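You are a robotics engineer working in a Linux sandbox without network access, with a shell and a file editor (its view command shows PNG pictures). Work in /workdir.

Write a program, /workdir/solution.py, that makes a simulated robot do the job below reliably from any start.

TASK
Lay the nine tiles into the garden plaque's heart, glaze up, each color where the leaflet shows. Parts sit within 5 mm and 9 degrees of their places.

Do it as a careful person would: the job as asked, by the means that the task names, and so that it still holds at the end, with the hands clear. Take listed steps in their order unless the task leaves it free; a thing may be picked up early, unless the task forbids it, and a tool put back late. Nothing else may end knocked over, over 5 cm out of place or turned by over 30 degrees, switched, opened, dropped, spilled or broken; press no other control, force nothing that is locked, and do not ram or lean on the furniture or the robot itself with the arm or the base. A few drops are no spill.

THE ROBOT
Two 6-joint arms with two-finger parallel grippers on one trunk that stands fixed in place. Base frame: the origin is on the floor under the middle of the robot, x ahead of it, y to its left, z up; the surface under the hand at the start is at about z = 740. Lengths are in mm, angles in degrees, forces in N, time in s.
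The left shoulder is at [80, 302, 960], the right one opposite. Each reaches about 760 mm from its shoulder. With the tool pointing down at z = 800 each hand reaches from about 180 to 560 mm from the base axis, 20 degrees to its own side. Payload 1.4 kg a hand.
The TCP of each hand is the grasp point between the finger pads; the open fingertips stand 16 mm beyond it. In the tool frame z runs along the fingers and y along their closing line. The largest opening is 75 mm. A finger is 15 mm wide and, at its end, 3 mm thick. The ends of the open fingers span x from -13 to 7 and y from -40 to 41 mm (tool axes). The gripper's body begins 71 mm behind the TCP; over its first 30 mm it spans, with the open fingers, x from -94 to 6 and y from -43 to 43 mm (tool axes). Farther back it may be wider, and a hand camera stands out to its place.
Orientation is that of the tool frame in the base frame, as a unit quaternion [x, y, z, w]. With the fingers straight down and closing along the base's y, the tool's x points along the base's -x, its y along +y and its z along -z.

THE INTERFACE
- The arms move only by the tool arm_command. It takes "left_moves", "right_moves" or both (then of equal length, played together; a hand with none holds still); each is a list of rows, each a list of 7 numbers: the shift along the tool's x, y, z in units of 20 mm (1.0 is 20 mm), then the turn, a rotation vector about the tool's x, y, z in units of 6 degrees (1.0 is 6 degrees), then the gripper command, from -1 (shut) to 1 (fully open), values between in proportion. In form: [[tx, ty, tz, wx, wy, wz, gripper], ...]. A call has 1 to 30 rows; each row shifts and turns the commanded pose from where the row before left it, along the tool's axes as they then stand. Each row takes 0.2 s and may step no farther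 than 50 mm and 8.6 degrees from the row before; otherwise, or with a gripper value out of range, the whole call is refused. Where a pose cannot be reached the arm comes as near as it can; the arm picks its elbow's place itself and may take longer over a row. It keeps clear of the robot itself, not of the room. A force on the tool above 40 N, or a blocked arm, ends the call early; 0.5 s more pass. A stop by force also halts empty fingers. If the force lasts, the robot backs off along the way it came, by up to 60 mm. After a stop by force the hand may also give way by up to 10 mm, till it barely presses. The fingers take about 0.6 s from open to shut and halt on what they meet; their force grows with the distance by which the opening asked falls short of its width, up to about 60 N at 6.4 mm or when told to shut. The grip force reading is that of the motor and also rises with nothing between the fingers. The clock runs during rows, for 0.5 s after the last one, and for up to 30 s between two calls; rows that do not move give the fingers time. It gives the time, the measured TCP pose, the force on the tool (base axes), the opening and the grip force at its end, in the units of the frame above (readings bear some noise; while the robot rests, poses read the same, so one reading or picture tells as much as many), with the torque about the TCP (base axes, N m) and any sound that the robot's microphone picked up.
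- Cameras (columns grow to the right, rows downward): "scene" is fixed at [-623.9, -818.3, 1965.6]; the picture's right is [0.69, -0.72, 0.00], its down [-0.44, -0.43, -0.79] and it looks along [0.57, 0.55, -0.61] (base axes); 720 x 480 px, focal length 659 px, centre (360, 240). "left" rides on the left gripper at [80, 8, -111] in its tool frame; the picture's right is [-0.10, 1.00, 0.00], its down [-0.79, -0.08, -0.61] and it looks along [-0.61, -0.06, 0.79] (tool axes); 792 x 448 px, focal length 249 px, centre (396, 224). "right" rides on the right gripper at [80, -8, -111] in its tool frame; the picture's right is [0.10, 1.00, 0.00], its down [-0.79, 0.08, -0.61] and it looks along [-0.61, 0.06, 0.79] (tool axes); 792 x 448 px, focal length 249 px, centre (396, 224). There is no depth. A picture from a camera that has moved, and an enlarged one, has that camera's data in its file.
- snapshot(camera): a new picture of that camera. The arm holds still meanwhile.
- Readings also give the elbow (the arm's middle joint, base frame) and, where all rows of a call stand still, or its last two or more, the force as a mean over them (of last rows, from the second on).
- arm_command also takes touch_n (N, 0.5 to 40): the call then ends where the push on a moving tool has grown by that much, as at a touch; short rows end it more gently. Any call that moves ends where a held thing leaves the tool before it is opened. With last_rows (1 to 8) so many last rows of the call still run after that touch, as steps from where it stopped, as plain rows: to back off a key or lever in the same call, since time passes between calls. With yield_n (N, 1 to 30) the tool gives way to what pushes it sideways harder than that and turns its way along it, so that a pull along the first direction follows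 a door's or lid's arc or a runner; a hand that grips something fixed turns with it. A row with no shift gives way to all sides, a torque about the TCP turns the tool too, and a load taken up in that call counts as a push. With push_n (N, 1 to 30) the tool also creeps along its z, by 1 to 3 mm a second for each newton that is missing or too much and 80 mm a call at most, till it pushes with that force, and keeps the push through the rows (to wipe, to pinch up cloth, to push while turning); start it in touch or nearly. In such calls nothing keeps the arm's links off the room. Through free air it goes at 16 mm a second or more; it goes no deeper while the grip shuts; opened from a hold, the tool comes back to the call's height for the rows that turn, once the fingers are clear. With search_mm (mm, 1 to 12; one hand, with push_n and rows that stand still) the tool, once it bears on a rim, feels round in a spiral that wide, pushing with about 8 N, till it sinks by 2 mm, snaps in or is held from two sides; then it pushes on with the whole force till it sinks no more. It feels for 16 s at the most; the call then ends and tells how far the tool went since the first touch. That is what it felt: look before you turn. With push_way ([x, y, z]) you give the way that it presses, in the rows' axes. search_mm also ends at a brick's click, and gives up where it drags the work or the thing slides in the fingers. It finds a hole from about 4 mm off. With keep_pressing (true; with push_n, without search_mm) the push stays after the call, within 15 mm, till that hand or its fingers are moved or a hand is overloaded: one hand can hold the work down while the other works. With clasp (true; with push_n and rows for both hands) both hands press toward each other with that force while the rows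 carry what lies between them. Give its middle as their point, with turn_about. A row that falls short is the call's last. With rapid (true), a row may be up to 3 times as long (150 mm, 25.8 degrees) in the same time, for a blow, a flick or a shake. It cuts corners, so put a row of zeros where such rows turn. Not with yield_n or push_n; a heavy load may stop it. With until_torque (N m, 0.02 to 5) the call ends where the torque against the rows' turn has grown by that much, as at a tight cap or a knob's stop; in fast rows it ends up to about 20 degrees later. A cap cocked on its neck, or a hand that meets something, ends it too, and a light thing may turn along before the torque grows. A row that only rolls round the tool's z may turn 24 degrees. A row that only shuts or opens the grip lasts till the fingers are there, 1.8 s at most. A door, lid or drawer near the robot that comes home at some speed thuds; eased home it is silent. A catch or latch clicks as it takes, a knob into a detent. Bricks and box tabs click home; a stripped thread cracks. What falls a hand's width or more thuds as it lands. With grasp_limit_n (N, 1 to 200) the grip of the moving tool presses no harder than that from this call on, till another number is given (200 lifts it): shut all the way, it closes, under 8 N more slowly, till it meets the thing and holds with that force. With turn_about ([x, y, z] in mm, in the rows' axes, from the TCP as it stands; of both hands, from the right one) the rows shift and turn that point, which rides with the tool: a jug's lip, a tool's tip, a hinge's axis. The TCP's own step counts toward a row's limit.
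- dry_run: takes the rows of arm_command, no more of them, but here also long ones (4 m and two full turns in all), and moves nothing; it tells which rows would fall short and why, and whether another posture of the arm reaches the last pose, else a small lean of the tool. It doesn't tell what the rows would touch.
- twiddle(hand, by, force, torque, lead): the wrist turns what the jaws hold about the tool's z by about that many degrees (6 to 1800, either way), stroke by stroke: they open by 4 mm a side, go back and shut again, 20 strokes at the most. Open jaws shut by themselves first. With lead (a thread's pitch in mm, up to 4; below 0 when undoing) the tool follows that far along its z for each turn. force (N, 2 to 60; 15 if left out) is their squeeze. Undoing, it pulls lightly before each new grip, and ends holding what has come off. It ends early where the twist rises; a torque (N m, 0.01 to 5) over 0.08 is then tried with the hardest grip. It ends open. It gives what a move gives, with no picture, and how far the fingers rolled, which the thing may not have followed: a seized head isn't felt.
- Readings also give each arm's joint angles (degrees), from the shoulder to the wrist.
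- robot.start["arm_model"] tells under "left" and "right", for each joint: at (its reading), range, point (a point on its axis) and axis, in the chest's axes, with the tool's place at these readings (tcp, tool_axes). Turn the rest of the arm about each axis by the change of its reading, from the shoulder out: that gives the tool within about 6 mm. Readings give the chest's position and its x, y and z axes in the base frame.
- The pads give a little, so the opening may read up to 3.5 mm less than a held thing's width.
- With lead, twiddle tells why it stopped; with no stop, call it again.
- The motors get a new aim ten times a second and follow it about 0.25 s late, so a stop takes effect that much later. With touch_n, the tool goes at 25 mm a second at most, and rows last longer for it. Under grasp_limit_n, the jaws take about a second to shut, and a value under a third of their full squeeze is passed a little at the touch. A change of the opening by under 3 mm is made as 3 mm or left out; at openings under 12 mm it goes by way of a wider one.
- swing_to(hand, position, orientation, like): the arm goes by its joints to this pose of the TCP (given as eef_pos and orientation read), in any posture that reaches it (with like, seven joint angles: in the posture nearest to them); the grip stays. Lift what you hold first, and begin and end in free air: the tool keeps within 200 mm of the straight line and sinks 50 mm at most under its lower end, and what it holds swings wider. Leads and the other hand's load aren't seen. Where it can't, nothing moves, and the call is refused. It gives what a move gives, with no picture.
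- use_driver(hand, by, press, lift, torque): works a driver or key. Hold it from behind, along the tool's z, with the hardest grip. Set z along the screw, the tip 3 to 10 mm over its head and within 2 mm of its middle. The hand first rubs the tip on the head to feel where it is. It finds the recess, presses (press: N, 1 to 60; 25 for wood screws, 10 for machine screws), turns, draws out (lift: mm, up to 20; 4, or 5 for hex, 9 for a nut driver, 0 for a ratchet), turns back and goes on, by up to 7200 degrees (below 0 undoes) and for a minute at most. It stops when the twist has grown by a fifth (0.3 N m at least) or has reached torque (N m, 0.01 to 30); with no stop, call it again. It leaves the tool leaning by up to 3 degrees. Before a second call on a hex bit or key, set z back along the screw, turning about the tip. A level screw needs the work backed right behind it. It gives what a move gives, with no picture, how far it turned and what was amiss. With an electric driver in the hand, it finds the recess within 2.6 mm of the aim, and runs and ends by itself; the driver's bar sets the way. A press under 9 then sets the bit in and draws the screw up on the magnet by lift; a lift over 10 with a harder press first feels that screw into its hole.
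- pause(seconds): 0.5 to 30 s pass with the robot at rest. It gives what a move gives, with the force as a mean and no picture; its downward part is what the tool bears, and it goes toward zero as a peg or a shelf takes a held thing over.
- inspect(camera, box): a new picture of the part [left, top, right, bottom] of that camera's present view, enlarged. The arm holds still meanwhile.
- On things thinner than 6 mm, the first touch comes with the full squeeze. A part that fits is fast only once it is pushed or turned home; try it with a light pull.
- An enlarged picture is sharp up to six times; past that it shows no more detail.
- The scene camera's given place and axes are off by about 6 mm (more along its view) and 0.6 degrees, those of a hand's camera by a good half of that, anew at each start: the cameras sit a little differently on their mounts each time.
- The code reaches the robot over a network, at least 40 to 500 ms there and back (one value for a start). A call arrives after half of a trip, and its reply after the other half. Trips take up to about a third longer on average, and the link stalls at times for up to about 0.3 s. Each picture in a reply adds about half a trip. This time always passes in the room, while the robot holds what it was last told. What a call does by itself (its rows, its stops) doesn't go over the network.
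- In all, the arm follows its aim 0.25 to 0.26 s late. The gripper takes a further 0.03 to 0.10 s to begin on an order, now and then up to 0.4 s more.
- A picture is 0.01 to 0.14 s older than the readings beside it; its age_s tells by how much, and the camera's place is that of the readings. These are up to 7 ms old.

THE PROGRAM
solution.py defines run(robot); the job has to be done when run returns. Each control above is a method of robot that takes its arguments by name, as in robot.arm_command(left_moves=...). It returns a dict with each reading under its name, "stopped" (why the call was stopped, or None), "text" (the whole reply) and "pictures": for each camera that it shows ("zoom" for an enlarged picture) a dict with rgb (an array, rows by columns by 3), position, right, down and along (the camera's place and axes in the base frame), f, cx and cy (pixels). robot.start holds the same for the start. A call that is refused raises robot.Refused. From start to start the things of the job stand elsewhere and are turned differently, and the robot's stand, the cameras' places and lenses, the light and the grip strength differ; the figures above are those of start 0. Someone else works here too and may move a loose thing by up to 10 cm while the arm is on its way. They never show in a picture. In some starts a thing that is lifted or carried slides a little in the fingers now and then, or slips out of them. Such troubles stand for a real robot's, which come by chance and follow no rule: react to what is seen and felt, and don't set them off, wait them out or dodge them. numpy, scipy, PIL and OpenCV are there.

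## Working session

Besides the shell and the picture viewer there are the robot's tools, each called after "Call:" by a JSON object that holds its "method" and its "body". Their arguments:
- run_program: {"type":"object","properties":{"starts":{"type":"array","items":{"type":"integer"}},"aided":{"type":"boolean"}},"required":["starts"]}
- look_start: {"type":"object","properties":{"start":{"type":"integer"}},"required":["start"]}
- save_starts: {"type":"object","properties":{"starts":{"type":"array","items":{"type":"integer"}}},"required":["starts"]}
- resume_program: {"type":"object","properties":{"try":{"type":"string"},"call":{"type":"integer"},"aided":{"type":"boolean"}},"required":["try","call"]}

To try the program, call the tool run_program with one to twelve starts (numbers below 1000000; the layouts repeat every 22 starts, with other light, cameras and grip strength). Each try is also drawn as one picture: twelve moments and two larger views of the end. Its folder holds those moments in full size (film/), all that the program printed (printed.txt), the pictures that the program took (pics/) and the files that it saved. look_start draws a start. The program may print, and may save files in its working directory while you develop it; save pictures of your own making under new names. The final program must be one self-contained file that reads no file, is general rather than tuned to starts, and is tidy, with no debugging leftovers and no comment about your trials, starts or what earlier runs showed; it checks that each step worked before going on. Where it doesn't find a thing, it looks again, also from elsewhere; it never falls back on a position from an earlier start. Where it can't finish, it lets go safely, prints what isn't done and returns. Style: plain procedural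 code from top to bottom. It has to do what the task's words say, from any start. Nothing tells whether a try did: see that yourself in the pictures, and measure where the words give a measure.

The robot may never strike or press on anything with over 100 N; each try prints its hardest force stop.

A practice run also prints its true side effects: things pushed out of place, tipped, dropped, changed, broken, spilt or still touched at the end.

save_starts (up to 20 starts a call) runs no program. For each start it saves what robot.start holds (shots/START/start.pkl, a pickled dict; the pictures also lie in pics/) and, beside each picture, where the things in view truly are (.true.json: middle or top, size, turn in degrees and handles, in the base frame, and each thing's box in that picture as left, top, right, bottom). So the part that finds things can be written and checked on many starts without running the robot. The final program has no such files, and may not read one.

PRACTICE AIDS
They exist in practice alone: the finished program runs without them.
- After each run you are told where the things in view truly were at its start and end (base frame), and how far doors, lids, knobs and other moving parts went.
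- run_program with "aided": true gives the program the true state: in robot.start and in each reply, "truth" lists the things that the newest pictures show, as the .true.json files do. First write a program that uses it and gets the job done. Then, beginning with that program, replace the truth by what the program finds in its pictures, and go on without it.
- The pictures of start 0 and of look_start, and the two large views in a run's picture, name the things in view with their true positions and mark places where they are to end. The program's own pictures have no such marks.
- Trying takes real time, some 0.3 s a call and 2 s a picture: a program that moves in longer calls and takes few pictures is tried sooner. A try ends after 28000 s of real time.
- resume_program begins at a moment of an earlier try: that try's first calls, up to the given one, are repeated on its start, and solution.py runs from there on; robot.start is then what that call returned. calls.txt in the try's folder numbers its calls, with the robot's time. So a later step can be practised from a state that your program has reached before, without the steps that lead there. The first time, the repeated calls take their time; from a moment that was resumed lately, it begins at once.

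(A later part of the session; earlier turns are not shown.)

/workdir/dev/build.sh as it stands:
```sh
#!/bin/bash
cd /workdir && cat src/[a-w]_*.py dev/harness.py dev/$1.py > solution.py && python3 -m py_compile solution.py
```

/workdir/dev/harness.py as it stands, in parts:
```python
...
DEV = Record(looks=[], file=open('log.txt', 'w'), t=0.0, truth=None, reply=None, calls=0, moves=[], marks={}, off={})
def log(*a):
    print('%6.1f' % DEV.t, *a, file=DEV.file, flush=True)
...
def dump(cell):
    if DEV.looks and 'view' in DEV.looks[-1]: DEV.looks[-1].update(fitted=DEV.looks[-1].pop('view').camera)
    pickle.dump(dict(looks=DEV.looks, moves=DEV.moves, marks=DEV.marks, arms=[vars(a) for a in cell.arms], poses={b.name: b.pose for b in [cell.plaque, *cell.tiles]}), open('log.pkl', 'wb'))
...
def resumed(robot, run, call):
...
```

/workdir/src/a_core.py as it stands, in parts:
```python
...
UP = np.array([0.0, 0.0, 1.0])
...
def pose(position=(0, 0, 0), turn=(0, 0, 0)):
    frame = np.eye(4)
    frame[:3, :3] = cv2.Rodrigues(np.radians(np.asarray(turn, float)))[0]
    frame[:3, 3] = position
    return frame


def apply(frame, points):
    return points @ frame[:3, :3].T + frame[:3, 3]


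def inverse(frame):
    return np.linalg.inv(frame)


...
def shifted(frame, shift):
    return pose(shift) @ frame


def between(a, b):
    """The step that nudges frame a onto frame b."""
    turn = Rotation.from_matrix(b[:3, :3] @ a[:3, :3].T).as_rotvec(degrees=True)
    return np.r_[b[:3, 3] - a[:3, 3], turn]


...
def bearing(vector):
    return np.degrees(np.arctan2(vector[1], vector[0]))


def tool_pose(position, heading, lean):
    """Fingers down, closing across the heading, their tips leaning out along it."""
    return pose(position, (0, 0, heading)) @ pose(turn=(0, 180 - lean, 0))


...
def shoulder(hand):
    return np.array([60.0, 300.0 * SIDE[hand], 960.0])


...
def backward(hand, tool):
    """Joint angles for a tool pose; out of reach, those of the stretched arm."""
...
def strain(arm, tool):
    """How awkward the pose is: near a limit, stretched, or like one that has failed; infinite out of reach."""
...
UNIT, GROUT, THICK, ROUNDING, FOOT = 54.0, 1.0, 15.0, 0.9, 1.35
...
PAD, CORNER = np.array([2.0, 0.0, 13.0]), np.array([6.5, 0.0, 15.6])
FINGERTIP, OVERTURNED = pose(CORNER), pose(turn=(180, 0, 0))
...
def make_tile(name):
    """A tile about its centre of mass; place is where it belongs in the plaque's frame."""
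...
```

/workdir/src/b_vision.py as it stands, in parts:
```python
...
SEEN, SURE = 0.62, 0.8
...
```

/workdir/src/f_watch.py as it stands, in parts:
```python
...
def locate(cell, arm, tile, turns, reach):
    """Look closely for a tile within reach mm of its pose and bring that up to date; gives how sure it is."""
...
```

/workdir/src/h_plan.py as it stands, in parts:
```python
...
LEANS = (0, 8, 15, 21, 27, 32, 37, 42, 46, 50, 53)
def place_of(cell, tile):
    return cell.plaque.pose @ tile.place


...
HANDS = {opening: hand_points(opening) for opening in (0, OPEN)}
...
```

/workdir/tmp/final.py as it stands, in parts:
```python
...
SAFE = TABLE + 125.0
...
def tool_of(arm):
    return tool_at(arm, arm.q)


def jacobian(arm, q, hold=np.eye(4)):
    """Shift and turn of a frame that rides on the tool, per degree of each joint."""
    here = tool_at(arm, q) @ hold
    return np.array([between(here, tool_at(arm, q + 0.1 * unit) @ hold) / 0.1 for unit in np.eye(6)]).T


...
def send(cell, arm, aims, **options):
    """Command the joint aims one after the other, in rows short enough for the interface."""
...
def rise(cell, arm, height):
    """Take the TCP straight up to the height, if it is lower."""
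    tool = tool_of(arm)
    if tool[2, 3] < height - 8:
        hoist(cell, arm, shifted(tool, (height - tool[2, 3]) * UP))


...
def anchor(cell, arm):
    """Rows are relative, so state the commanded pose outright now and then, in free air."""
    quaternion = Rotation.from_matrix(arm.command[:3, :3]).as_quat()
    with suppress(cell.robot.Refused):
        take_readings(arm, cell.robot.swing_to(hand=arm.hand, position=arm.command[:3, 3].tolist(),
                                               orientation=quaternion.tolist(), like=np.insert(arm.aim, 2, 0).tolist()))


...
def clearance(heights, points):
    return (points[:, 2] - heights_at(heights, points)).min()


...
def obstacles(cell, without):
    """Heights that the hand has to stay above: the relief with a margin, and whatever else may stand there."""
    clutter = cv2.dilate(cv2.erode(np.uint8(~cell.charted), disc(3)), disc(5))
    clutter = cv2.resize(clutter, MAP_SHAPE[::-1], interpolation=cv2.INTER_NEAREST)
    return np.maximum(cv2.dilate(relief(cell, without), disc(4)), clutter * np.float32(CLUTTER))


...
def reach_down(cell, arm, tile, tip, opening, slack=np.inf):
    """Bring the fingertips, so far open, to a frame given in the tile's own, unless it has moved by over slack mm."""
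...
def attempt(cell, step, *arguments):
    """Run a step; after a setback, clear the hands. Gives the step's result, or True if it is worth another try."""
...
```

Call:
{"method": "run_program", "body": {"starts": [309,310,313,314,316,317,318,320,322,325]}}

```text
start 309: the program ran to its end; ended at 1431 s after 666 calls; force stops 0; side effects: none; picture: runs/042_start309/film.png
truly, at the start (base frame, mm): teal mosaic tile middle [458.0, 222.0, 747.0], turned -165.0 degrees; orange mosaic tile middle [585.0, 304.0, 747.0], turned -124.0 degrees; green mosaic tile middle [552.0, 171.0, 747.0], turned -132.0 degrees; yellow mosaic tile middle [634.0, 167.0, 747.0], turned -161.0 degrees; pink mosaic tile middle [369.0, 264.0, 747.0], turned 166.0 degrees; blue mosaic tile middle [287.0, -51.0, 747.0], turned 82.0 degrees; red mosaic tile middle [603.0, -331.0, 747.0], turned -76.0 degrees; purple mosaic tile middle [388.0, -213.0, 747.0], turned -3.0 degrees; white mosaic tile middle [495.0, -229.0, 747.0], turned -11.0 degrees; garden plaque middle [515.0, 0.0, 749.0], turned -90.0 degrees; purple candle jar middle [515.0, -530.0, 771.0], turned -90.0 degrees
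truly, at the end (base frame, mm): teal mosaic tile middle [479.0, 20.0, 760.0], turned -45.0 degrees; orange mosaic tile middle [572.0, -39.0, 760.0], turned -44.0 degrees; green mosaic tile middle [495.0, -38.0, 760.0], turned -44.0 degrees; yellow mosaic tile middle [539.0, -70.0, 760.0], turned -45.0 degrees; pink mosaic tile middle [572.0, 39.0, 760.0], turned -45.0 degrees; blue mosaic tile middle [478.0, -18.0, 760.0], turned -43.0 degrees; red mosaic tile middle [534.0, 76.0, 760.0], turned -45.0 degrees; purple mosaic tile middle [529.0, -65.0, 760.0], turned -44.0 degrees; white mosaic tile middle [535.0, 1.0, 760.0], turned -44.0 degrees; green candle jar middle [465.0, -615.0, 771.0], turned -90.0 degrees; purple candle jar middle [515.0, -530.0, 771.0], turned -90.0 degrees; blue candle jar middle [560.0, -615.0, 771.0], turned -90.0 degrees; wick bar middle [575.0, -700.0, 748.0], turned 2.0 degrees; wick bar middle [580.0, -748.0, 748.0], turned -1.0 degrees; wick bar middle [575.0, -796.0, 748.0], turned 1.0 degrees
Setback: right arm: stopped in row 7 (right hand): the held thing left the tool.
Setback: left arm: stopped in row 8 (left hand): the held thing left the tool.
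Setback: the orange tile is not where it was seen.
Not done: these tiles are not in their places: purple.

start 310: the program ran to its end; ended at 1281 s after 584 calls; force stops 0; side effects: none; picture: runs/042_start310/film.png
truly, at the start (base frame, mm): teal mosaic tile middle [530.0, 76.0, 747.0], turned -105.0 degrees; orange mosaic tile middle [329.0, 172.0, 747.0], turned 168.0 degrees; green mosaic tile middle [646.0, 65.0, 747.0], turned -9.0 degrees; yellow mosaic tile middle [581.0, 252.0, 747.0], turned -36.0 degrees; pink mosaic tile middle [492.0, 181.0, 747.0], turned 70.0 degrees; blue mosaic tile middle [280.0, -222.0, 747.0], turned 119.0 degrees; red mosaic tile middle [405.0, -327.0, 747.0], turned 36.0 degrees; purple mosaic tile middle [248.0, -359.0, 747.0], turned 67.0 degrees; white mosaic tile middle [545.0, -294.0, 747.0], turned 23.0 degrees; garden plaque middle [515.0, -100.0, 749.0], turned -90.0 degrees
truly, at the end (base frame, mm): teal mosaic tile middle [479.0, -81.0, 760.0], turned -45.0 degrees; orange mosaic tile middle [572.0, -138.0, 760.0], turned -45.0 degrees; green mosaic tile middle [497.0, -139.0, 760.0], turned -45.0 degrees; yellow mosaic tile middle [541.0, -172.0, 760.0], turned -45.0 degrees; pink mosaic tile middle [572.0, -62.0, 760.0], turned -46.0 degrees; blue mosaic tile middle [478.0, -118.0, 760.0], turned 135.0 degrees; red mosaic tile middle [535.0, -25.0, 760.0], turned -45.0 degrees; purple mosaic tile middle [528.0, -169.0, 760.0], turned -44.0 degrees; white mosaic tile middle [535.0, -100.0, 760.0], turned 135.0 degrees; purple candle jar middle [515.0, -630.0, 771.0], turned -90.0 degrees; green candle jar middle [465.0, -715.0, 771.0], turned -90.0 degrees; blue candle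 jar middle [560.0, -715.0, 771.0], turned -90.0 degrees
Setback: the green tile is not where it was seen.
All nine tiles lie in their places.

start 313: the program ran to its end; ended at 927 s after 517 calls; force stops 0; side effects: none; picture: runs/042_start313/film.png
truly, at the start (base frame, mm): teal mosaic tile middle [619.0, 323.0, 747.0], turned 44.0 degrees; orange mosaic tile middle [499.0, 406.0, 747.0], turned 145.0 degrees; green mosaic tile middle [341.0, 250.0, 747.0], turned -69.0 degrees; yellow mosaic tile middle [344.0, 174.0, 747.0], turned -13.0 degrees; pink mosaic tile middle [360.0, 504.0, 747.0], turned 157.0 degrees; blue mosaic tile middle [483.0, -116.0, 747.0], turned -179.0 degrees; red mosaic tile middle [528.0, -310.0, 747.0], turned 84.0 degrees; purple mosaic tile middle [362.0, -114.0, 747.0], turned 169.0 degrees; white mosaic tile middle [637.0, -167.0, 747.0], turned -44.0 degrees; green candle jar middle [465.0, -565.0, 771.0], turned -90.0 degrees; purple candle jar middle [515.0, -480.0, 771.0], turned -90.0 degrees; blue candle jar middle [560.0, -565.0, 771.0], turned -90.0 degrees; garden plaque middle [515.0, 50.0, 749.0], turned -90.0 degrees; wick bar middle [575.0, -650.0, 748.0], turned 2.0 degrees
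truly, at the end (base frame, mm): orange mosaic tile middle [572.0, 12.0, 760.0], turned -46.0 degrees; green mosaic tile middle [497.0, 13.0, 760.0], turned -45.0 degrees; yellow mosaic tile middle [541.0, -20.0, 760.0], turned -46.0 degrees; pink mosaic tile middle [571.0, 88.0, 760.0], turned -47.0 degrees; blue mosaic tile middle [478.0, 32.0, 760.0], turned 134.0 degrees; red mosaic tile middle [535.0, 126.0, 760.0], turned -45.0 degrees; purple mosaic tile middle [529.0, -20.0, 760.0], turned -45.0 degrees; white mosaic tile middle [533.0, 52.0, 760.0], turned -45.0 degrees; green candle jar middle [465.0, -565.0, 771.0], turned -90.0 degrees; purple candle jar middle [515.0, -480.0, 771.0], turned -90.0 degrees; blue candle jar middle [560.0, -565.0, 771.0], turned -90.0 degrees; wick bar middle [575.0, -650.0, 748.0], turned 2.0 degrees; wick bar middle [580.0, -698.0, 748.0], turned -1.0 degrees; wick bar middle [575.0, -746.0, 748.0], turned 1.0 degrees
Setback: the pink tile is not where it was seen.
All nine tiles lie in their places.

start 314: the program ran to its end; ended at 1079 s after 533 calls; force stops 0; side effects: none; picture: runs/042_start314/film.png
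truly, at the start (base frame, mm): teal mosaic tile middle [337.0, 279.0, 747.0], turned -78.0 degrees; orange mosaic tile middle [640.0, 537.0, 747.0], turned 39.0 degrees; green mosaic tile middle [569.0, 353.0, 747.0], turned 96.0 degrees; yellow mosaic tile middle [700.0, 442.0, 747.0], turned -159.0 degrees; pink mosaic tile middle [446.0, 554.0, 747.0], turned 50.0 degrees; blue mosaic tile middle [554.0, -79.0, 747.0], turned -173.0 degrees; red mosaic tile middle [305.0, -201.0, 747.0], turned 88.0 degrees; purple mosaic tile middle [441.0, -223.0, 747.0], turned -133.0 degrees; white mosaic tile middle [590.0, -162.0, 747.0], turned 148.0 degrees; green candle jar middle [465.0, -515.0, 771.0], turned -90.0 degrees; purple candle jar middle [515.0, -430.0, 771.0], turned -90.0 degrees; blue candle jar middle [560.0, -515.0, 771.0], turned -90.0 degrees; wick bar middle [575.0, -600.0, 748.0], turned 2.0 degrees; wick bar middle [580.0, -648.0, 748.0], turned -1.0 degrees
truly, at the end (base frame, mm): teal mosaic tile middle [479.0, 120.0, 760.0], turned -45.0 degrees; orange mosaic tile middle [571.0, 62.0, 760.0], turned -46.0 degrees; green mosaic tile middle [497.0, 63.0, 760.0], turned -45.0 degrees; yellow mosaic tile middle [540.0, 30.0, 760.0], turned -46.0 degrees; pink mosaic tile middle [572.0, 135.0, 760.0], turned -46.0 degrees; blue mosaic tile middle [478.0, 81.0, 760.0], turned 134.0 degrees; red mosaic tile middle [534.0, 175.0, 760.0], turned -45.0 degrees; purple mosaic tile middle [529.0, 31.0, 760.0], turned -44.0 degrees; white mosaic tile middle [533.0, 100.0, 760.0], turned -135.0 degrees; green candle jar middle [465.0, -515.0, 771.0], turned -90.0 degrees; purple candle jar middle [515.0, -430.0, 771.0], turned -90.0 degrees; blue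 candle jar middle [560.0, -515.0, 771.0], turned -90.0 degrees; wick bar middle [575.0, -600.0, 748.0], turned 2.0 degrees; wick bar middle [580.0, -648.0, 748.0], turned -1.0 degrees; wick bar middle [575.0, -696.0, 748.0], turned 1.0 degrees; wick bar middle [580.0, -744.0, 748.0], turned -2.0 degrees
Setback: the yellow tile is not where it was seen.
All nine tiles lie in their places.

start 316: the program ran to its end; ended at 880 s after 468 calls; force stops 0; side effects: none; picture: runs/042_start316/film.png
truly, at the start (base frame, mm): teal mosaic tile middle [312.0, 127.0, 747.0], turned 68.0 degrees; orange mosaic tile middle [405.0, 398.0, 747.0], turned -58.0 degrees; green mosaic tile middle [546.0, 240.0, 747.0], turned -54.0 degrees; yellow mosaic tile middle [558.0, 341.0, 747.0], turned 176.0 degrees; pink mosaic tile middle [456.0, 262.0, 747.0], turned 15.0 degrees; blue mosaic tile middle [482.0, -174.0, 747.0], turned -83.0 degrees; red mosaic tile middle [302.0, -179.0, 747.0], turned -149.0 degrees; purple mosaic tile middle [473.0, -322.0, 747.0], turned -53.0 degrees; white mosaic tile middle [620.0, -173.0, 747.0], turned 140.0 degrees; garden plaque middle [515.0, 50.0, 749.0], turned -90.0 degrees; green candle jar middle [465.0, -565.0, 771.0], turned -90.0 degrees; purple candle jar middle [515.0, -480.0, 771.0], turned -90.0 degrees; blue candle jar middle [560.0, -565.0, 771.0], turned -90.0 degrees; wick bar middle [575.0, -650.0, 748.0], turned 2.0 degrees
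truly, at the end (base frame, mm): teal mosaic tile middle [479.0, 70.0, 760.0], turned -45.0 degrees; orange mosaic tile middle [572.0, 12.0, 760.0], turned -45.0 degrees; green mosaic tile middle [496.0, 11.0, 760.0], turned -45.0 degrees; yellow mosaic tile middle [540.0, -18.0, 760.0], turned -45.0 degrees; pink mosaic tile middle [570.0, 88.0, 760.0], turned -45.0 degrees; blue mosaic tile middle [479.0, 31.0, 760.0], turned -46.0 degrees; red mosaic tile middle [535.0, 125.0, 760.0], turned -45.0 degrees; purple mosaic tile middle [529.0, -20.0, 760.0], turned -44.0 degrees; white mosaic tile middle [534.0, 50.0, 760.0], turned 134.0 degrees; green candle jar middle [465.0, -565.0, 771.0], turned -90.0 degrees; purple candle jar middle [515.0, -480.0, 771.0], turned -90.0 degrees; blue candle jar middle [560.0, -565.0, 771.0], turned -90.0 degrees; wick bar middle [575.0, -650.0, 748.0], turned 2.0 degrees; wick bar middle [580.0, -698.0, 748.0], turned -1.0 degrees; wick bar middle [575.0, -746.0, 748.0], turned 1.0 degrees
All nine tiles lie in their places.

start 317: the program ran to its end; ended at 1094 s after 565 calls; force stops 0; side effects: none; picture: runs/042_start317/film.png
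truly, at the start (base frame, mm): teal mosaic tile middle [286.0, -42.0, 747.0], turned 166.0 degrees; orange mosaic tile middle [395.0, 146.0, 747.0], turned 53.0 degrees; green mosaic tile middle [560.0, 171.0, 747.0], turned -50.0 degrees; yellow mosaic tile middle [609.0, 256.0, 747.0], turned -80.0 degrees; pink mosaic tile middle [467.0, 249.0, 747.0], turned -81.0 degrees; blue mosaic tile middle [382.0, -288.0, 747.0], turned -30.0 degrees; red mosaic tile middle [567.0, -364.0, 747.0], turned -57.0 degrees; purple mosaic tile middle [708.0, -430.0, 747.0], turned -40.0 degrees; white mosaic tile middle [698.0, -328.0, 747.0], turned 177.0 degrees; purple candle jar middle [515.0, -630.0, 771.0], turned -90.0 degrees; green candle jar middle [465.0, -715.0, 771.0], turned -90.0 degrees; blue candle jar middle [560.0, -715.0, 771.0], turned -90.0 degrees; wick bar middle [575.0, -800.0, 748.0], turned 2.0 degrees
truly, at the end (base frame, mm): teal mosaic tile middle [479.0, -80.0, 760.0], turned -45.0 degrees; orange mosaic tile middle [572.0, -138.0, 760.0], turned -45.0 degrees; green mosaic tile middle [497.0, -138.0, 760.0], turned -45.0 degrees; yellow mosaic tile middle [540.0, -172.0, 760.0], turned -45.0 degrees; pink mosaic tile middle [572.0, -62.0, 760.0], turned -44.0 degrees; blue mosaic tile middle [478.0, -118.0, 760.0], turned -45.0 degrees; red mosaic tile middle [535.0, -24.0, 760.0], turned -45.0 degrees; purple mosaic tile middle [528.0, -171.0, 760.0], turned -48.0 degrees; white mosaic tile middle [535.0, -101.0, 760.0], turned -135.0 degrees; purple candle jar middle [515.0, -630.0, 771.0], turned -90.0 degrees; green candle jar middle [465.0, -715.0, 771.0], turned -90.0 degrees; blue candle jar middle [560.0, -715.0, 771.0], turned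 -90.0 degrees; wick bar middle [575.0, -800.0, 748.0], turned 2.0 degrees
All nine tiles lie in their places.

start 318: the program ran to its end; ended at 1201 s after 492 calls; force stops 0; side effects: none; picture: runs/042_start318/film.png
truly, at the start (base frame, mm): teal mosaic tile middle [390.0, 77.0, 747.0], turned -95.0 degrees; orange mosaic tile middle [421.0, 197.0, 747.0], turned 173.0 degrees; green mosaic tile middle [622.0, 102.0, 747.0], turned -87.0 degrees; yellow mosaic tile middle [352.0, -148.0, 747.0], turned -140.0 degrees; pink mosaic tile middle [457.0, 276.0, 747.0], turned -25.0 degrees; blue mosaic tile middle [503.0, -373.0, 747.0], turned -12.0 degrees; red mosaic tile middle [392.0, -505.0, 747.0], turned 157.0 degrees; purple mosaic tile middle [560.0, -288.0, 747.0], turned -163.0 degrees; white mosaic tile middle [516.0, -525.0, 747.0], turned -34.0 degrees; garden plaque middle [515.0, -100.0, 749.0], turned -90.0 degrees; purple candle jar middle [515.0, -630.0, 771.0], turned -90.0 degrees
truly, at the end (base frame, mm): teal mosaic tile middle [478.0, -80.0, 760.0], turned -45.0 degrees; orange mosaic tile middle [572.0, -138.0, 760.0], turned -44.0 degrees; green mosaic tile middle [497.0, -138.0, 760.0], turned -45.0 degrees; yellow mosaic tile middle [542.0, -170.0, 760.0], turned -44.0 degrees; pink mosaic tile middle [572.0, -60.0, 760.0], turned -44.0 degrees; blue mosaic tile middle [477.0, -119.0, 760.0], turned -45.0 degrees; red mosaic tile middle [534.0, -24.0, 760.0], turned -44.0 degrees; purple mosaic tile middle [528.0, -170.0, 760.0], turned -45.0 degrees; white mosaic tile middle [534.0, -100.0, 760.0], turned 45.0 degrees; purple candle jar middle [515.0, -630.0, 771.0], turned -90.0 degrees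; green candle jar middle [465.0, -715.0, 771.0], turned -90.0 degrees; blue candle jar middle [560.0, -715.0, 771.0], turned -90.0 degrees; wick bar middle [575.0, -800.0, 748.0], turned 2.0 degrees
Setback: the pink tile is not where it was seen.
All nine tiles lie in their places.

start 320: the program ran to its end; ended at 1064 s after 554 calls; force stops 0; side effects: none; picture: runs/042_start320/film.png
truly, at the start (base frame, mm): teal mosaic tile middle [373.0, 183.0, 747.0], turned -91.0 degrees; orange mosaic tile middle [415.0, 297.0, 747.0], turned 142.0 degrees; green mosaic tile middle [650.0, 214.0, 747.0], turned 179.0 degrees; yellow mosaic tile middle [363.0, 492.0, 747.0], turned -155.0 degrees; pink mosaic tile middle [514.0, 411.0, 747.0], turned 79.0 degrees; blue mosaic tile middle [318.0, -154.0, 747.0], turned -61.0 degrees; red mosaic tile middle [553.0, -344.0, 747.0], turned 126.0 degrees; purple mosaic tile middle [651.0, -246.0, 747.0], turned -137.0 degrees; white mosaic tile middle [558.0, -213.0, 747.0], turned -6.0 degrees; green candle jar middle [465.0, -615.0, 771.0], turned -90.0 degrees; purple candle jar middle [515.0, -530.0, 771.0], turned -90.0 degrees; garden plaque middle [515.0, 0.0, 749.0], turned -90.0 degrees; blue candle jar middle [560.0, -615.0, 771.0], turned -90.0 degrees; wick bar middle [575.0, -700.0, 748.0], turned 2.0 degrees
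truly, at the end (base frame, mm): teal mosaic tile middle [478.0, 19.0, 760.0], turned -45.0 degrees; orange mosaic tile middle [571.0, -37.0, 760.0], turned -45.0 degrees; green mosaic tile middle [497.0, -39.0, 760.0], turned -45.0 degrees; yellow mosaic tile middle [541.0, -71.0, 760.0], turned -46.0 degrees; pink mosaic tile middle [571.0, 38.0, 760.0], turned -45.0 degrees; blue mosaic tile middle [479.0, -19.0, 760.0], turned -45.0 degrees; red mosaic tile middle [534.0, 76.0, 760.0], turned -45.0 degrees; purple mosaic tile middle [530.0, -67.0, 760.0], turned -44.0 degrees; white mosaic tile middle [534.0, 0.0, 760.0], turned 45.0 degrees; green candle jar middle [465.0, -615.0, 771.0], turned -90.0 degrees; purple candle jar middle [515.0, -530.0, 771.0], turned -90.0 degrees; blue candle jar middle [560.0, -615.0, 771.0], turned -90.0 degrees; wick bar middle [575.0, -700.0, 748.0], turned 2.0 degrees; wick bar middle [580.0, -748.0, 748.0], turned -1.0 degrees
All nine tiles lie in their places.

start 322: the program ran to its end; ended at 1024 s after 527 calls; force stops 0; side effects: none; picture: runs/042_start322/film.png
truly, at the start (base frame, mm): teal mosaic tile middle [318.0, 93.0, 747.0], turned -68.0 degrees; orange mosaic tile middle [401.0, 196.0, 747.0], turned 122.0 degrees; green mosaic tile middle [626.0, 168.0, 747.0], turned -117.0 degrees; yellow mosaic tile middle [514.0, 279.0, 747.0], turned 173.0 degrees; pink mosaic tile middle [449.0, 357.0, 747.0], turned 107.0 degrees; blue mosaic tile middle [514.0, -210.0, 747.0], turned 66.0 degrees; red mosaic tile middle [358.0, -264.0, 747.0], turned -59.0 degrees; purple mosaic tile middle [520.0, -366.0, 747.0], turned 179.0 degrees; white mosaic tile middle [661.0, -321.0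, 747.0], turned -85.0 degrees; garden plaque middle [515.0, 0.0, 749.0], turned -90.0 degrees
truly, at the end (base frame, mm): teal mosaic tile middle [478.0, 18.0, 760.0], turned -45.0 degrees; orange mosaic tile middle [571.0, -39.0, 760.0], turned -44.0 degrees; green mosaic tile middle [499.0, -39.0, 760.0], turned -45.0 degrees; yellow mosaic tile middle [541.0, -72.0, 760.0], turned -45.0 degrees; pink mosaic tile middle [572.0, 36.0, 760.0], turned -46.0 degrees; blue mosaic tile middle [479.0, -19.0, 760.0], turned 135.0 degrees; red mosaic tile middle [534.0, 76.0, 760.0], turned -46.0 degrees; purple mosaic tile middle [530.0, -69.0, 760.0], turned -45.0 degrees; white mosaic tile middle [535.0, -1.0, 760.0], turned -46.0 degrees; green candle jar middle [465.0, -615.0, 771.0], turned -90.0 degrees; purple candle jar middle [515.0, -530.0, 771.0], turned -90.0 degrees; blue candle jar middle [560.0, -615.0, 771.0], turned -90.0 degrees; wick bar middle [575.0, -700.0, 748.0], turned 2.0 degrees; wick bar middle [580.0, -748.0, 748.0], turned -1.0 degrees; wick bar middle [575.0, -796.0, 748.0], turned 1.0 degrees
All nine tiles lie in their places.

start 325: the program ran to its end; ended at 1292 s after 664 calls; force stops 0; side effects: none; picture: runs/042_start325/film.png
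truly, at the start (base frame, mm): teal mosaic tile middle [563.0, 151.0, 747.0], turned 37.0 degrees; orange mosaic tile middle [403.0, 151.0, 747.0], turned 44.0 degrees; green mosaic tile middle [721.0, 204.0, 747.0], turned -102.0 degrees; yellow mosaic tile middle [443.0, 241.0, 747.0], turned -91.0 degrees; pink mosaic tile middle [724.0, 319.0, 747.0], turned 101.0 degrees; blue mosaic tile middle [374.0, -276.0, 747.0], turned -71.0 degrees; red mosaic tile middle [530.0, -335.0, 747.0], turned 61.0 degrees; purple mosaic tile middle [573.0, -227.0, 747.0], turned -146.0 degrees; white mosaic tile middle [353.0, -390.0, 747.0], turned 59.0 degrees; garden plaque middle [515.0, -50.0, 749.0], turned -90.0 degrees
truly, at the end (base frame, mm): teal mosaic tile middle [479.0, -31.0, 760.0], turned -45.0 degrees; orange mosaic tile middle [572.0, -88.0, 760.0], turned -44.0 degrees; green mosaic tile middle [497.0, -89.0, 760.0], turned -45.0 degrees; yellow mosaic tile middle [540.0, -122.0, 760.0], turned -44.0 degrees; pink mosaic tile middle [572.0, -12.0, 760.0], turned -44.0 degrees; blue mosaic tile middle [478.0, -69.0, 760.0], turned -45.0 degrees; red mosaic tile middle [533.0, 26.0, 760.0], turned -45.0 degrees; purple mosaic tile middle [530.0, -120.0, 760.0], turned -44.0 degrees; white mosaic tile middle [534.0, -51.0, 760.0], turned 135.0 degrees; purple candle jar middle [515.0, -580.0, 771.0], turned -90.0 degrees; green candle jar middle [465.0, -665.0, 771.0], turned -90.0 degrees; blue candle jar middle [560.0, -665.0, 771.0], turned -90.0 degrees; wick bar middle [575.0, -750.0, 748.0], turned 2.0 degrees; wick bar middle [580.0, -798.0, 748.0], turned -1.0 degrees
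Setback: right arm: stopped in row 9 (right hand): the held thing left the tool.
All nine tiles lie in their places.
```

View /workdir/runs/042_start309/film.png

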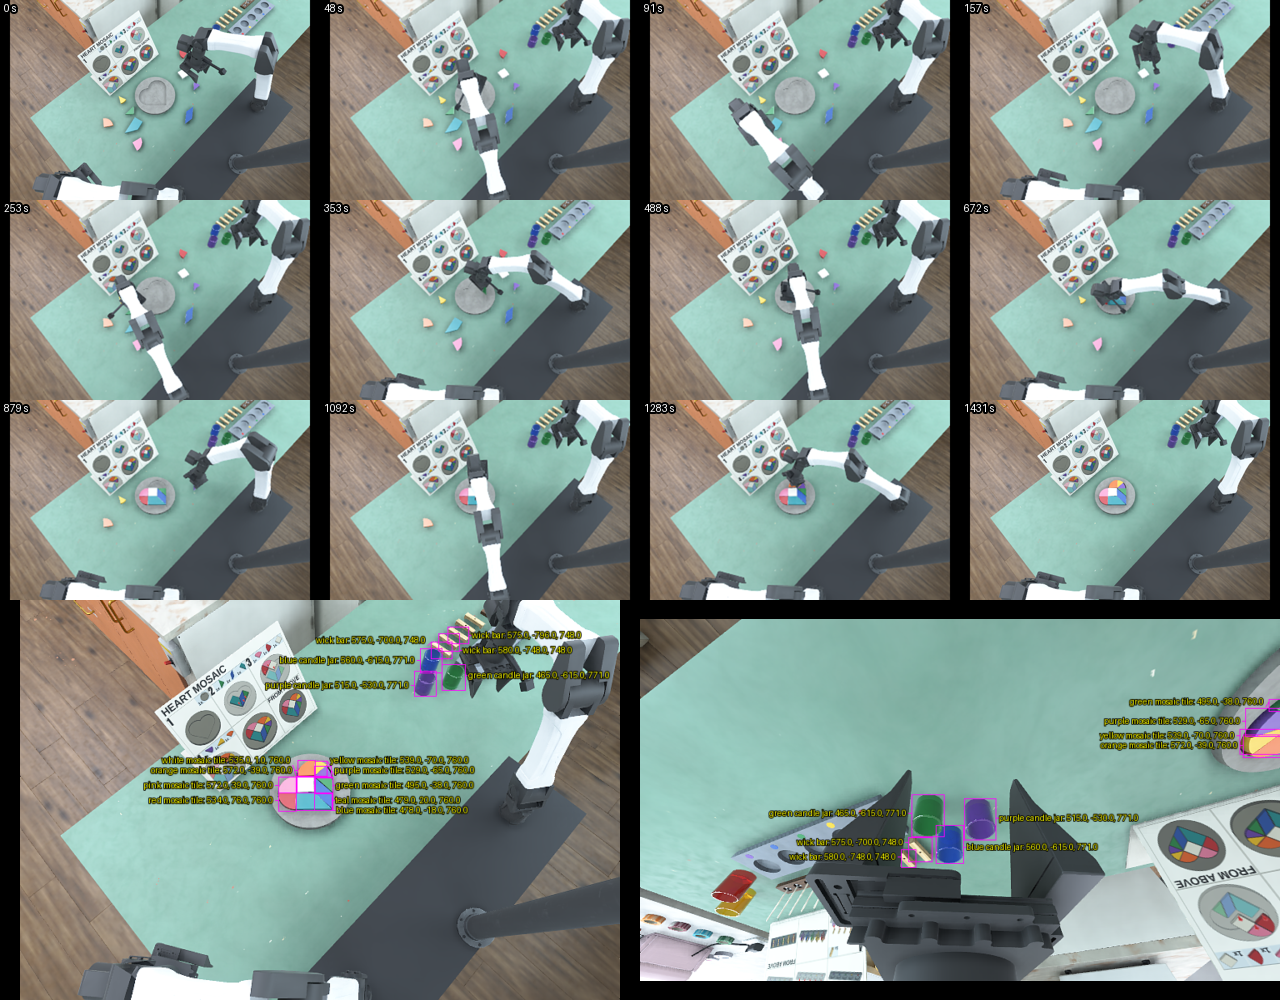

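```bash
cd /workdir; cp solution.py tmp/final_042.py; cp -r src tmp/src_042; ls runs/042_start309; ls runs/042_start309/pics | tail -5; ls runs/042_start309/pics | wc -l;  tail -150 runs/042_start309/calls.txt | cut -c1-150 | awk 'NR%3==0'
```

```text
calls.txt
film
film.png
pics
printed.txt
solution.py
719_zoom.png
720_zoom.json
720_zoom.png
721_zoom.json
721_zoom.png
518
519 1150.3 s arm_command
522 1153.3 s pause
525 1161.7 s arm_command
528 1163.3 s inspect
531 1173.4 s inspect
534 1178.8 s arm_command
537 1183.8 s arm_command
540 1192.8 s arm_command
543 1202.2 s arm_command
546 1217.8 s arm_command
549 1234.1 s arm_command
552 1238.4 s arm_command
555 1242.6 s arm_command
558 1246.8 s inspect
561 1254.1 s arm_command
564 1261.8 s inspect
567 1268.2 s arm_command
570 1272.4 s arm_command
573 1277.1 s arm_command
576 1281.2 s arm_command
579 1284.6 s inspect
582 1291.6 s arm_command
585 1301.9 s arm_command
588 1305.0 s inspect
591 1309.0 s inspect
594 1313.8 s inspect
597 1318.1 s inspect
600 1323.1 s inspect
603 1327.4 s inspect
606 1336.2 s swing_to
609 1339.0 s inspect
612 1343.7 s inspect
615 1348.2 s inspect
618 1352.8 s inspect
621 1356.8 s inspect
624 1361.1 s inspect
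627 1367.7 s inspect
630 1371.6 s inspect
633 1375.6 s inspect
636 1380.0 s inspect
639 1384.2 s inspect
642 1388.5 s inspect
645 1396.4 s arm_command
648 1398.8 s inspect
651 1402.2 s inspect
654 1406.6 s inspect
657 1410.3 s inspect
660 1414.7 s inspect
663 1418.7 s inspect
666 1430.4 s arm_command
```

```bash
cd /workdir/dev; cat > t54.py <<'E'
import cv2,glob,json,numpy as np,sys
run=sys.argv[1]; a,b,step=map(int,sys.argv[2:5])
F=[f for f in sorted(glob.glob(f'/workdir/runs/{run}/pics/*.png')) if a<=int(f.split('/')[-1][:3])<=b][::step]
ims=[]
for f in F:
    im=np.ascontiguousarray(cv2.resize(cv2.imread(f),(480,272),interpolation=cv2.INTER_AREA)[::-1,::-1]); cv2.putText(im,f.split('/')[-1][:-4],(4,18),0,.6,(0,255,255),2); ims.append(im)
ims+=[ims[0]*0]*(-len(ims)%4)
cv2.imwrite('/workdir/tmp/a.png',np.vstack([np.hstack(ims[i:i+4]) for i in range(0,len(ims),4)])); print(len(F))
E
ls ../runs/042_start309/pics | grep png | sed 's/_.*//' | tr '\n' ' ' | tail -c 700; cat ../runs/042_start309/pics/721_zoom.json
```

```text
296 298 302 314 315 318 320 325 332 333 337 338 341 342 345 346 349 350 355 357 361 371 372 373 376 379 383 391 396 398 402 408 409 413 414 420 421 427 428 431 432 438 441 445 450 451 456 457 462 463 466 467 473 475 478 487 494 496 498 504 505 515 516 521 522 529 530 533 534 541 542 544 545 549 550 556 557 561 562 566 567 570 571 575 581 582 585 587 590 599 606 608 613 618 619 623 624 629 630 635 636 639 640 643 644 645 646 647 648 649 650 651 652 653 654 655 656 657 658 659 660 663 664 665 666 667 668 669 670 671 672 673 675 676 677 678 679 680 681 684 685 686 687 688 689 690 691 692 693 694 695 696 697 698 699 700 701 704 705 706 707 708 709 710 711 712 713 714 715 716 717 718 719 720 721 {"position": [373.5, -85.8, 953.7], "right": [-0.5906, 0.8063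, -0.0322], "down": [0.3457, 0.2888, 0.8928], "along": [0.7292, 0.5162, -0.4494], "f": 1077.3, "cx": 662.2, "cy": 581.0, "age_s": 0.035}
```

```bash
cd /workdir/dev; python3 t54.py 042_start309 440 575 1
```

```text
42
```

View /workdir/tmp/a.png

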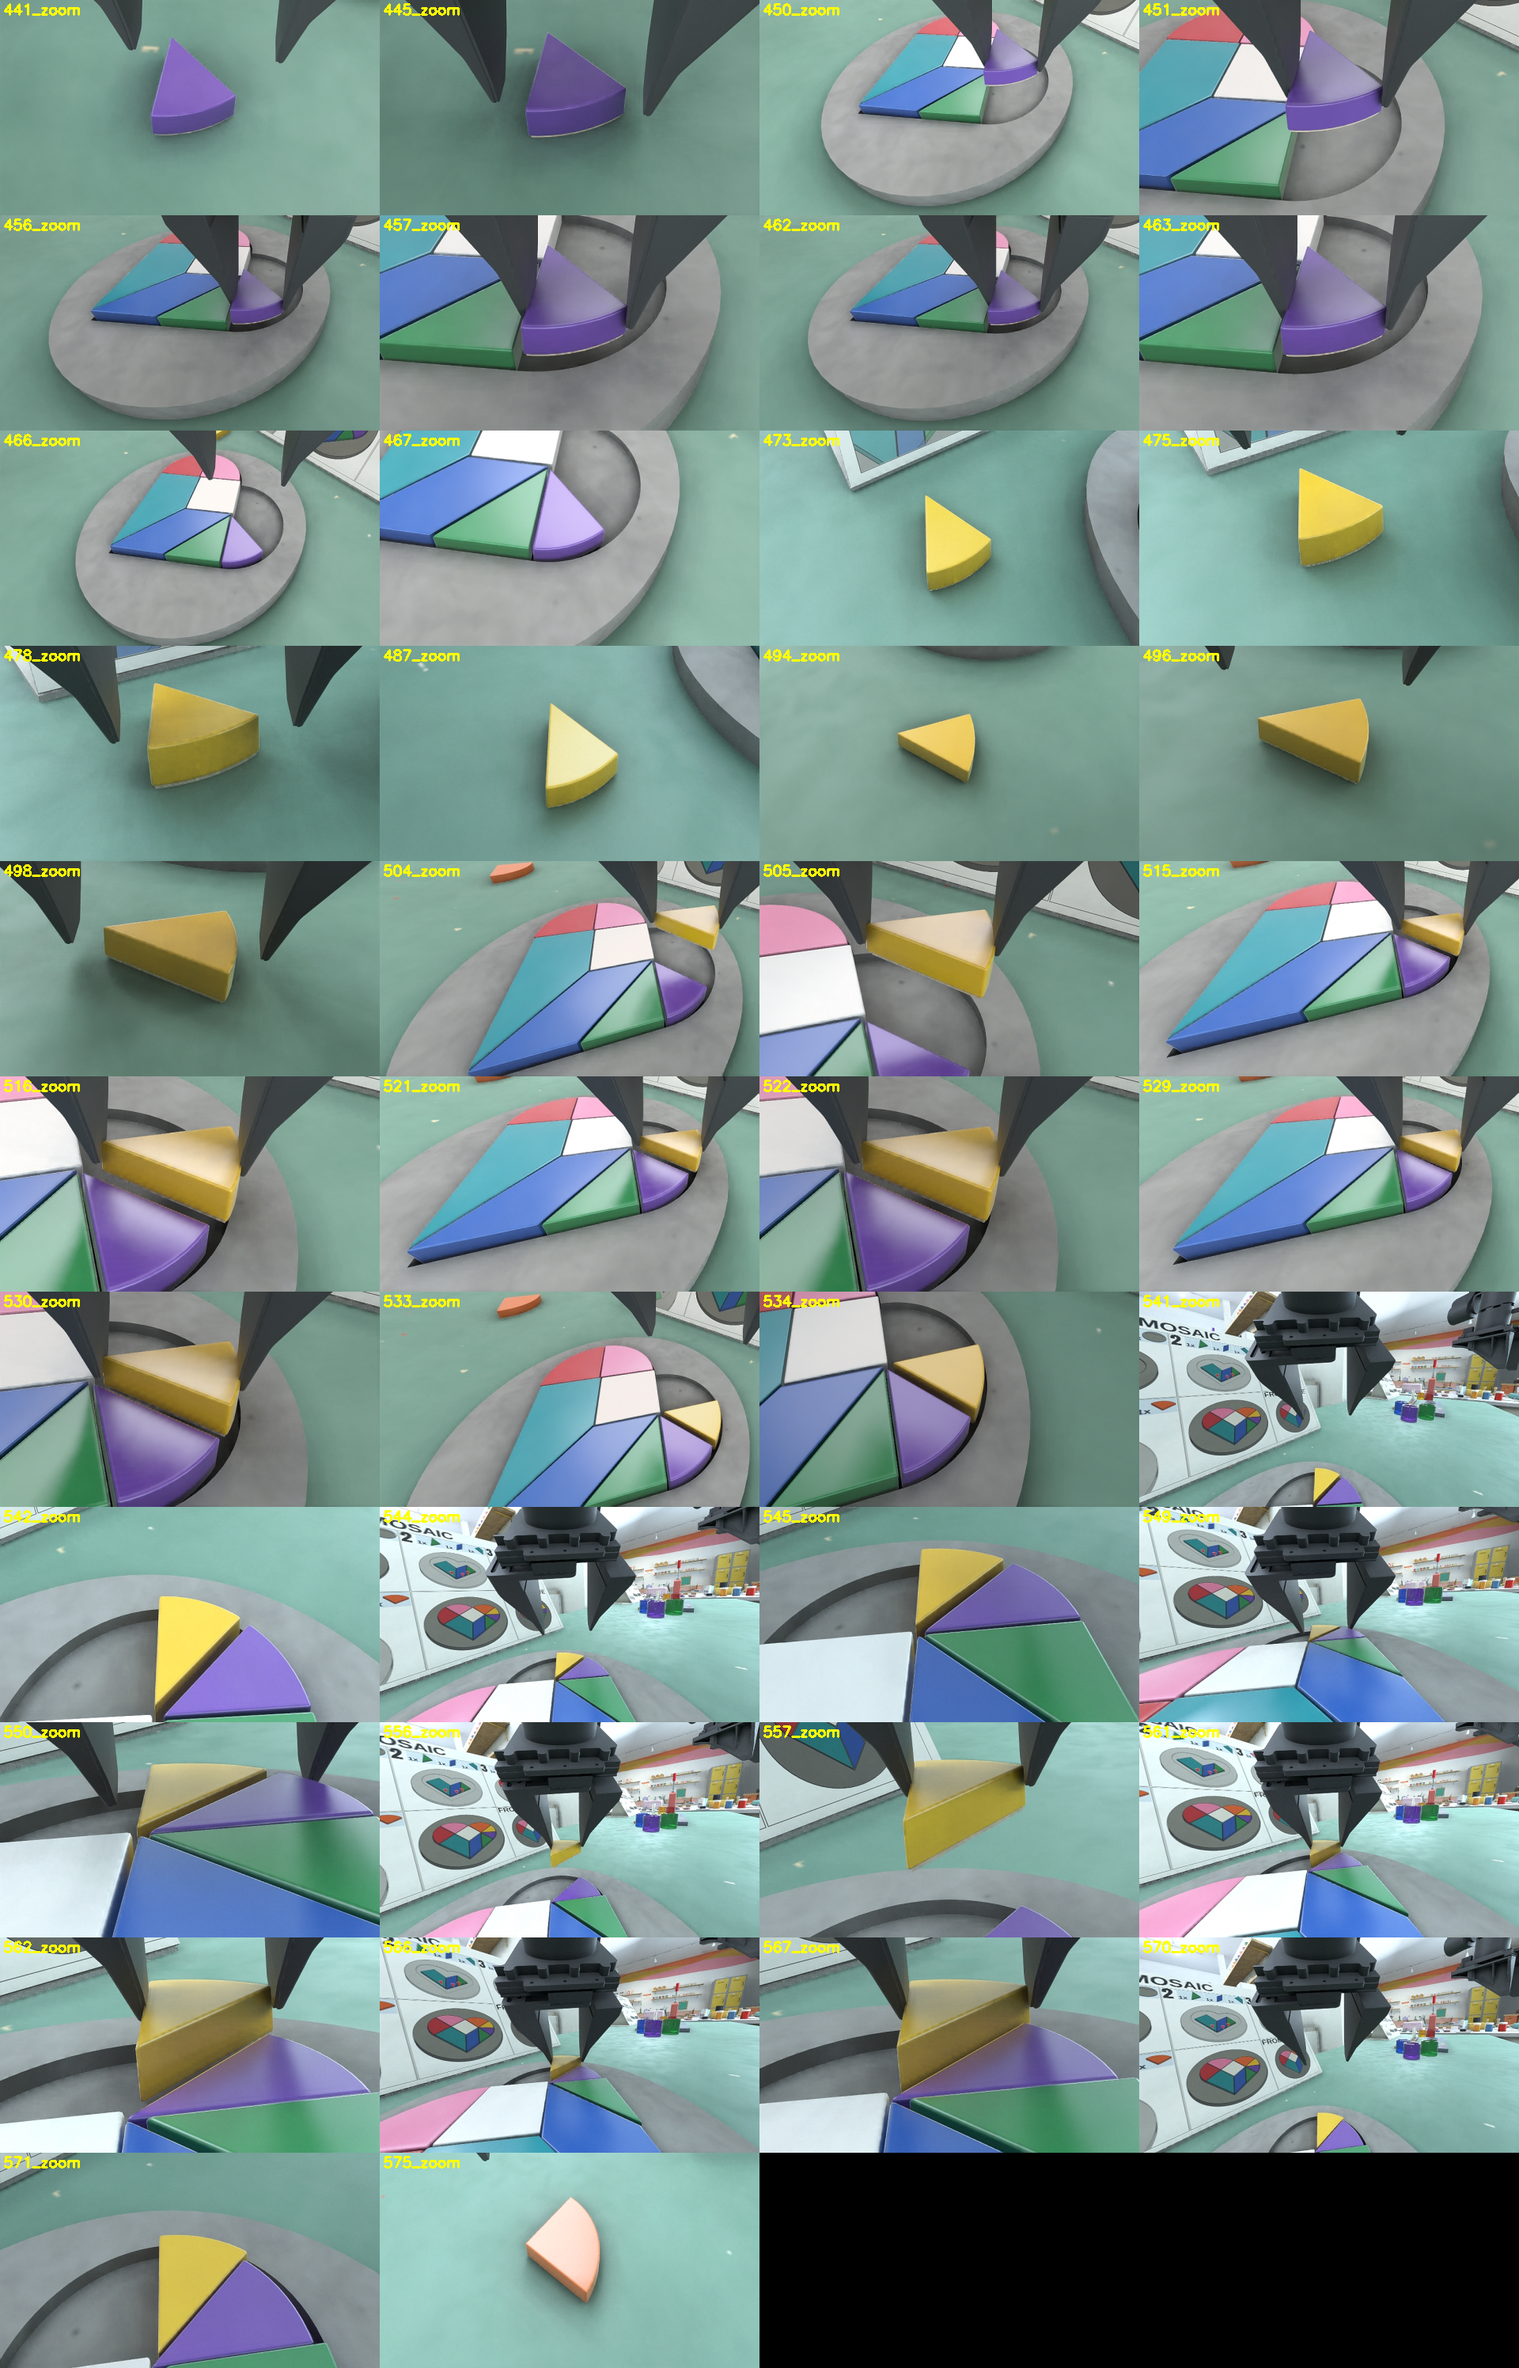

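```bash
cd /workdir; cat dev/x17.py; cat dev/sum.sh dev/seg.sh; for s in 220 223 224 227; do grep -E "MARK|END" runs/040_start$s/log.txt | tail -3; done; grep -E "PLAN.*push" runs/04[01]*/log.txt | cut -c1-150 | head -50
```

```text
def run(robot):
    cell = resumed(robot, '035_start112', 173)
    try:
        tile = cell.tiles[0]
        for k in range(4):
            attempt(cell, advance, tile)
            if not tile.lost and tile.pose[2, 2] > 0.9: break
        for name in 'white', 'yellow', 'pink', 'red', 'orange':
            tile = [t for t in cell.tiles if t.name == name][0]
            attempt(cell, find_again, tile)
            for k in range(2):
                way, stop = plan_flip(cell, tile)
                log('PLAN flip', name, way and (way.arm.hand, way.lean, stop[:3, 3], stop[:3, 2]))
                if way and stop[2, 2] < 0.5 and stop[2, 2] > -0.5:
                    attempt(cell, move, tile, way, stop)
                    attempt(cell, find_again, tile)
                    break
            if not tile.lost and abs(tile.pose[2, 2]) < 0.5:
                normal = -direction(bearing(tile.pose[:3, 2])); face = apply(tile.pose, at_height(tile.outline, -THICK / 2))
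                push = plan_push(cell, tile, [(0, face[face[:, 2] > face[:, 2].max() - 3].mean(0), normal, -26 * normal, 0)])
                log('PLAN wrong topple', bool(push))
                if push:
                    attempt(cell, nudge, tile, push)
                    attempt(cell, find_again, tile)
            for turn in 35, -35:
                attempt(cell, look_for, look_down(cell, tile.pose[:3, 3], turn), tile)
    except Exception:
        log(traceback.format_exc()); print('EXC', traceback.format_exc()[-300:])
    dump(cell)
#!/bin/bash
# sum.sh run [t0]
grep -E "PLAN|SETBACK|REGAIN" /workdir/runs/$1/log.txt | awk -v a=${2:-0} '$1>=a' | sed 's/array//g; s/np.float64//g; s/  */ /g; s/; the commanded pose.*//; s/[][(),'"'"']//g; s/ None$//; s/PLAN //; s/SETBACK the/!!/; s/ tile / /; s/stopped short: stopped in//; s/  */ /g; s/\.0 / /g' | cut -c1-${W:-95} | paste -sd'|' | fold -w 4000
#!/bin/bash
# seg.sh run t0 t1 [exclude]
awk -v a=$2 -v b=$3 '$1>=a && $1<=b' /workdir/runs/$1/log.txt | grep -v " look \|MARK\|${4:-zzzz}" | sed 's/array//g; s/np.float64//g; s/  */ /g; s/\[ /[/g; s/ \]/]/g' | cut -c1-${W:-170}
 939.7 MARK orange call 494 cpu 169 mem 165
 978.5 MARK orange call 511 cpu 173 mem 165
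1071.6 END cpu 204 mem 165
1150.0 MARK orange call 603 cpu 170 mem 162
1192.1 MARK orange call 620 cpu 174 mem 162
1308.7 END cpu 205 mem 166
1072.6 MARK orange call 476 cpu 142 mem 163
1130.9 MARK orange call 496 cpu 146 mem 163
1274.3 END cpu 180 mem 164
1083.3 MARK orange call 485 cpu 162 mem 162
1130.3 MARK orange call 504 cpu 165 mem 162
1247.4 END cpu 196 mem 162
runs/040_start240/log.txt: 812.0 PLAN green  None ('push', 'right', np.float64(9.8), 75.0, array([9., 1.]), 'z 761.5', 'lean 0') None
runs/041_start222/log.txt: 825.4 PLAN red  None ('push', 'right', np.float64(1.3), 0, array([-8.,  7.]), 'z 758.0', 'lean 32') None
runs/041_start222/log.txt: 869.4 PLAN red  None ('push', 'right', np.float64(1.8), 0, array([-6.,  6.]), 'z 758.0', 'lean 32') None
runs/041_start226/log.txt: 604.4 PLAN teal  None ('push', 'left', np.float64(2.1), 0, array([-11., -10.]), 'z 762.9', 'lean 8') None
runs/041_start228/log.txt: 690.2 PLAN pink  None ('push', 'left', np.float64(5.7), 0, array([-7., -5.]), 'z 766.2', 'lean 27') None
runs/041_start228/log.txt: 739.2 PLAN pink  None ('push', 'left', np.float64(6.0), 0, array([-6., -4.]), 'z 764.1', 'lean 27') None
runs/041_start228/log.txt:2205.3 PLAN yellow  None ('push', 'left', np.float64(19.8), 0, array([-18.,   3.]), 'z 746.0', 'lean 27') None
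runs/041_start229/log.txt: 494.9 PLAN blue  None ('push', 'right', np.float64(5.7), 75.0, array([-10.,  -1.]), 'z 761.5', 'lean 0') None
runs/041_start234/log.txt: 951.4 PLAN orange  None ('push', 'right', np.float64(2.8), 75.0, array([ -3., -19.]), 'z 776.9', 'lean 27') None
runs/041_start237/log.txt: 841.1 PLAN red  None ('push', 'left', np.float64(4.3), 75.0, array([ 23., -10.]), 'z 778.1', 'lean 37') None
```

```bash
cd /workdir; cat > dev/x21.py <<'E'
def plan_rub(cell, tile, stroke):
    heights, options = obstacles(cell, tile), []
    point = tile.pose[:3, 3] + (THICK / 2 + 2) * UP
    for arm, turn, lean in product(cell.arms, range(-60, 61, 15), LEANS[:-2]):
        tool = tool_pose((0, 0, 0), bearing(point - shoulder(arm.hand)) + turn, lean)
        tool = shifted(tool, point - apply(tool, CORNER))
        if clearance(heights, apply(tool, HANDS[0])) > 0:
            options.append(Record(cost=strain(arm, tool) + (lean / 30) ** 2 + abs(turn) / 60, arm=arm, lean=lean, turn=turn, tip=inverse(tile.pose) @ tool @ FINGERTIP, stroke=stroke))
    return min(options, key=lambda o: o.cost)

def rub(cell, tile, push, mode):
    arm = push.arm
    reach_down(cell, arm, tile, push.tip, 0)
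    before = tile.pose
    start = tool_of(arm) @ FINGERTIP
    F = lambda: np.array(DEV.reply[arm.hand + '_ft_force'])
    log('RUB', tile.name, mode, arm.hand, push.lean, push.turn, push.stroke, 'azimuth %.0f' % bearing(start[:3, 3] - shoulder(arm.hand)), F())
    options = {}
    if mode == 'push_n':
        options = dict(push_n=4, push_way=(-arm.command[2, :3]).tolist())
        send(cell, arm, [arm.aim] * 8, **options)
    else:
        for k in range(1, 4):
            send(cell, arm, [arm.aim + (0, mode / 3 + (k == 1) * 0.95, 0, 0, 0, 0)] * 2)
            log('   press', between(start, tool_of(arm) @ FINGERTIP)[:3], 'lead', arm.aim - arm.q, F())
    log('   pressed', between(start, tool_of(arm) @ FINGERTIP)[:3], 'lead', arm.aim - arm.q, F())
    goal = shifted(start, push.stroke)
    for k in range(7):
        miss = between(tool_of(arm) @ FINGERTIP, goal) * (1, 1, 0, 0, 0, 0)
        if np.linalg.norm(miss) < 0.8: break
        step = np.linalg.solve(jacobian(arm, arm.q, FINGERTIP), miss)
        send(cell, arm, [arm.aim + step * t for t in (0.4, 0.8, 0.8)], **options)
        log('   rubbed', between(start, tool_of(arm) @ FINGERTIP)[:3], 'lead', arm.aim - arm.q, F())
    if mode == 'push_n':
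        send(cell, arm, [backward(arm.hand, shifted(arm.command, z * UP)) for z in (10, 20, 30, 40)])
        anchor(cell, arm)
    else:
        arm_lead = arm.aim - arm.q
        send(cell, arm, [arm.aim + (0, -t, 0, 0, 0, 0) for t in (1.5, 3, 4.5, 6)])
    rise(cell, arm, SAFE)
    tile.lost = locate(cell, arm, tile, range(-30, 31, 5), 15) < SURE
    log('RESULT', tile.name, mode, 'wanted', push.stroke[:2], 'got', between(before, tile.pose)[[0, 1, 5]])

def run(robot):
    cell = resumed(robot, '040_start220', 511)
    for t in cell.tiles: t.edges, t.back_edges = make_tile(t.name).edges, make_tile(t.name).back_edges
    T = {t.name: t for t in cell.tiles}
    try:
        for name, stroke, mode in (('yellow', (3, 4), 1.0), ('yellow', None, 1.0), ('yellow', (3, 4), 'push_n'), ('yellow', None, 'push_n'), ('white', (4, -4), 0.5), ('white', None, 0.5), ('white', (4, -4), 1.6), ('white', None, 1.6)):
            tile = T[name]
            stroke = np.r_[stroke, 0.] if stroke else (place_of(cell, tile) - tile.pose)[:3, 3] * (1, 1, 0)
            attempt(cell, rub, tile, plan_rub(cell, tile, stroke), mode)
    except Exception:
        log(traceback.format_exc()); print('EXC', traceback.format_exc()[-300:])
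    dump(cell)
E
dev/build.sh x21
```

```text
(no output)
```

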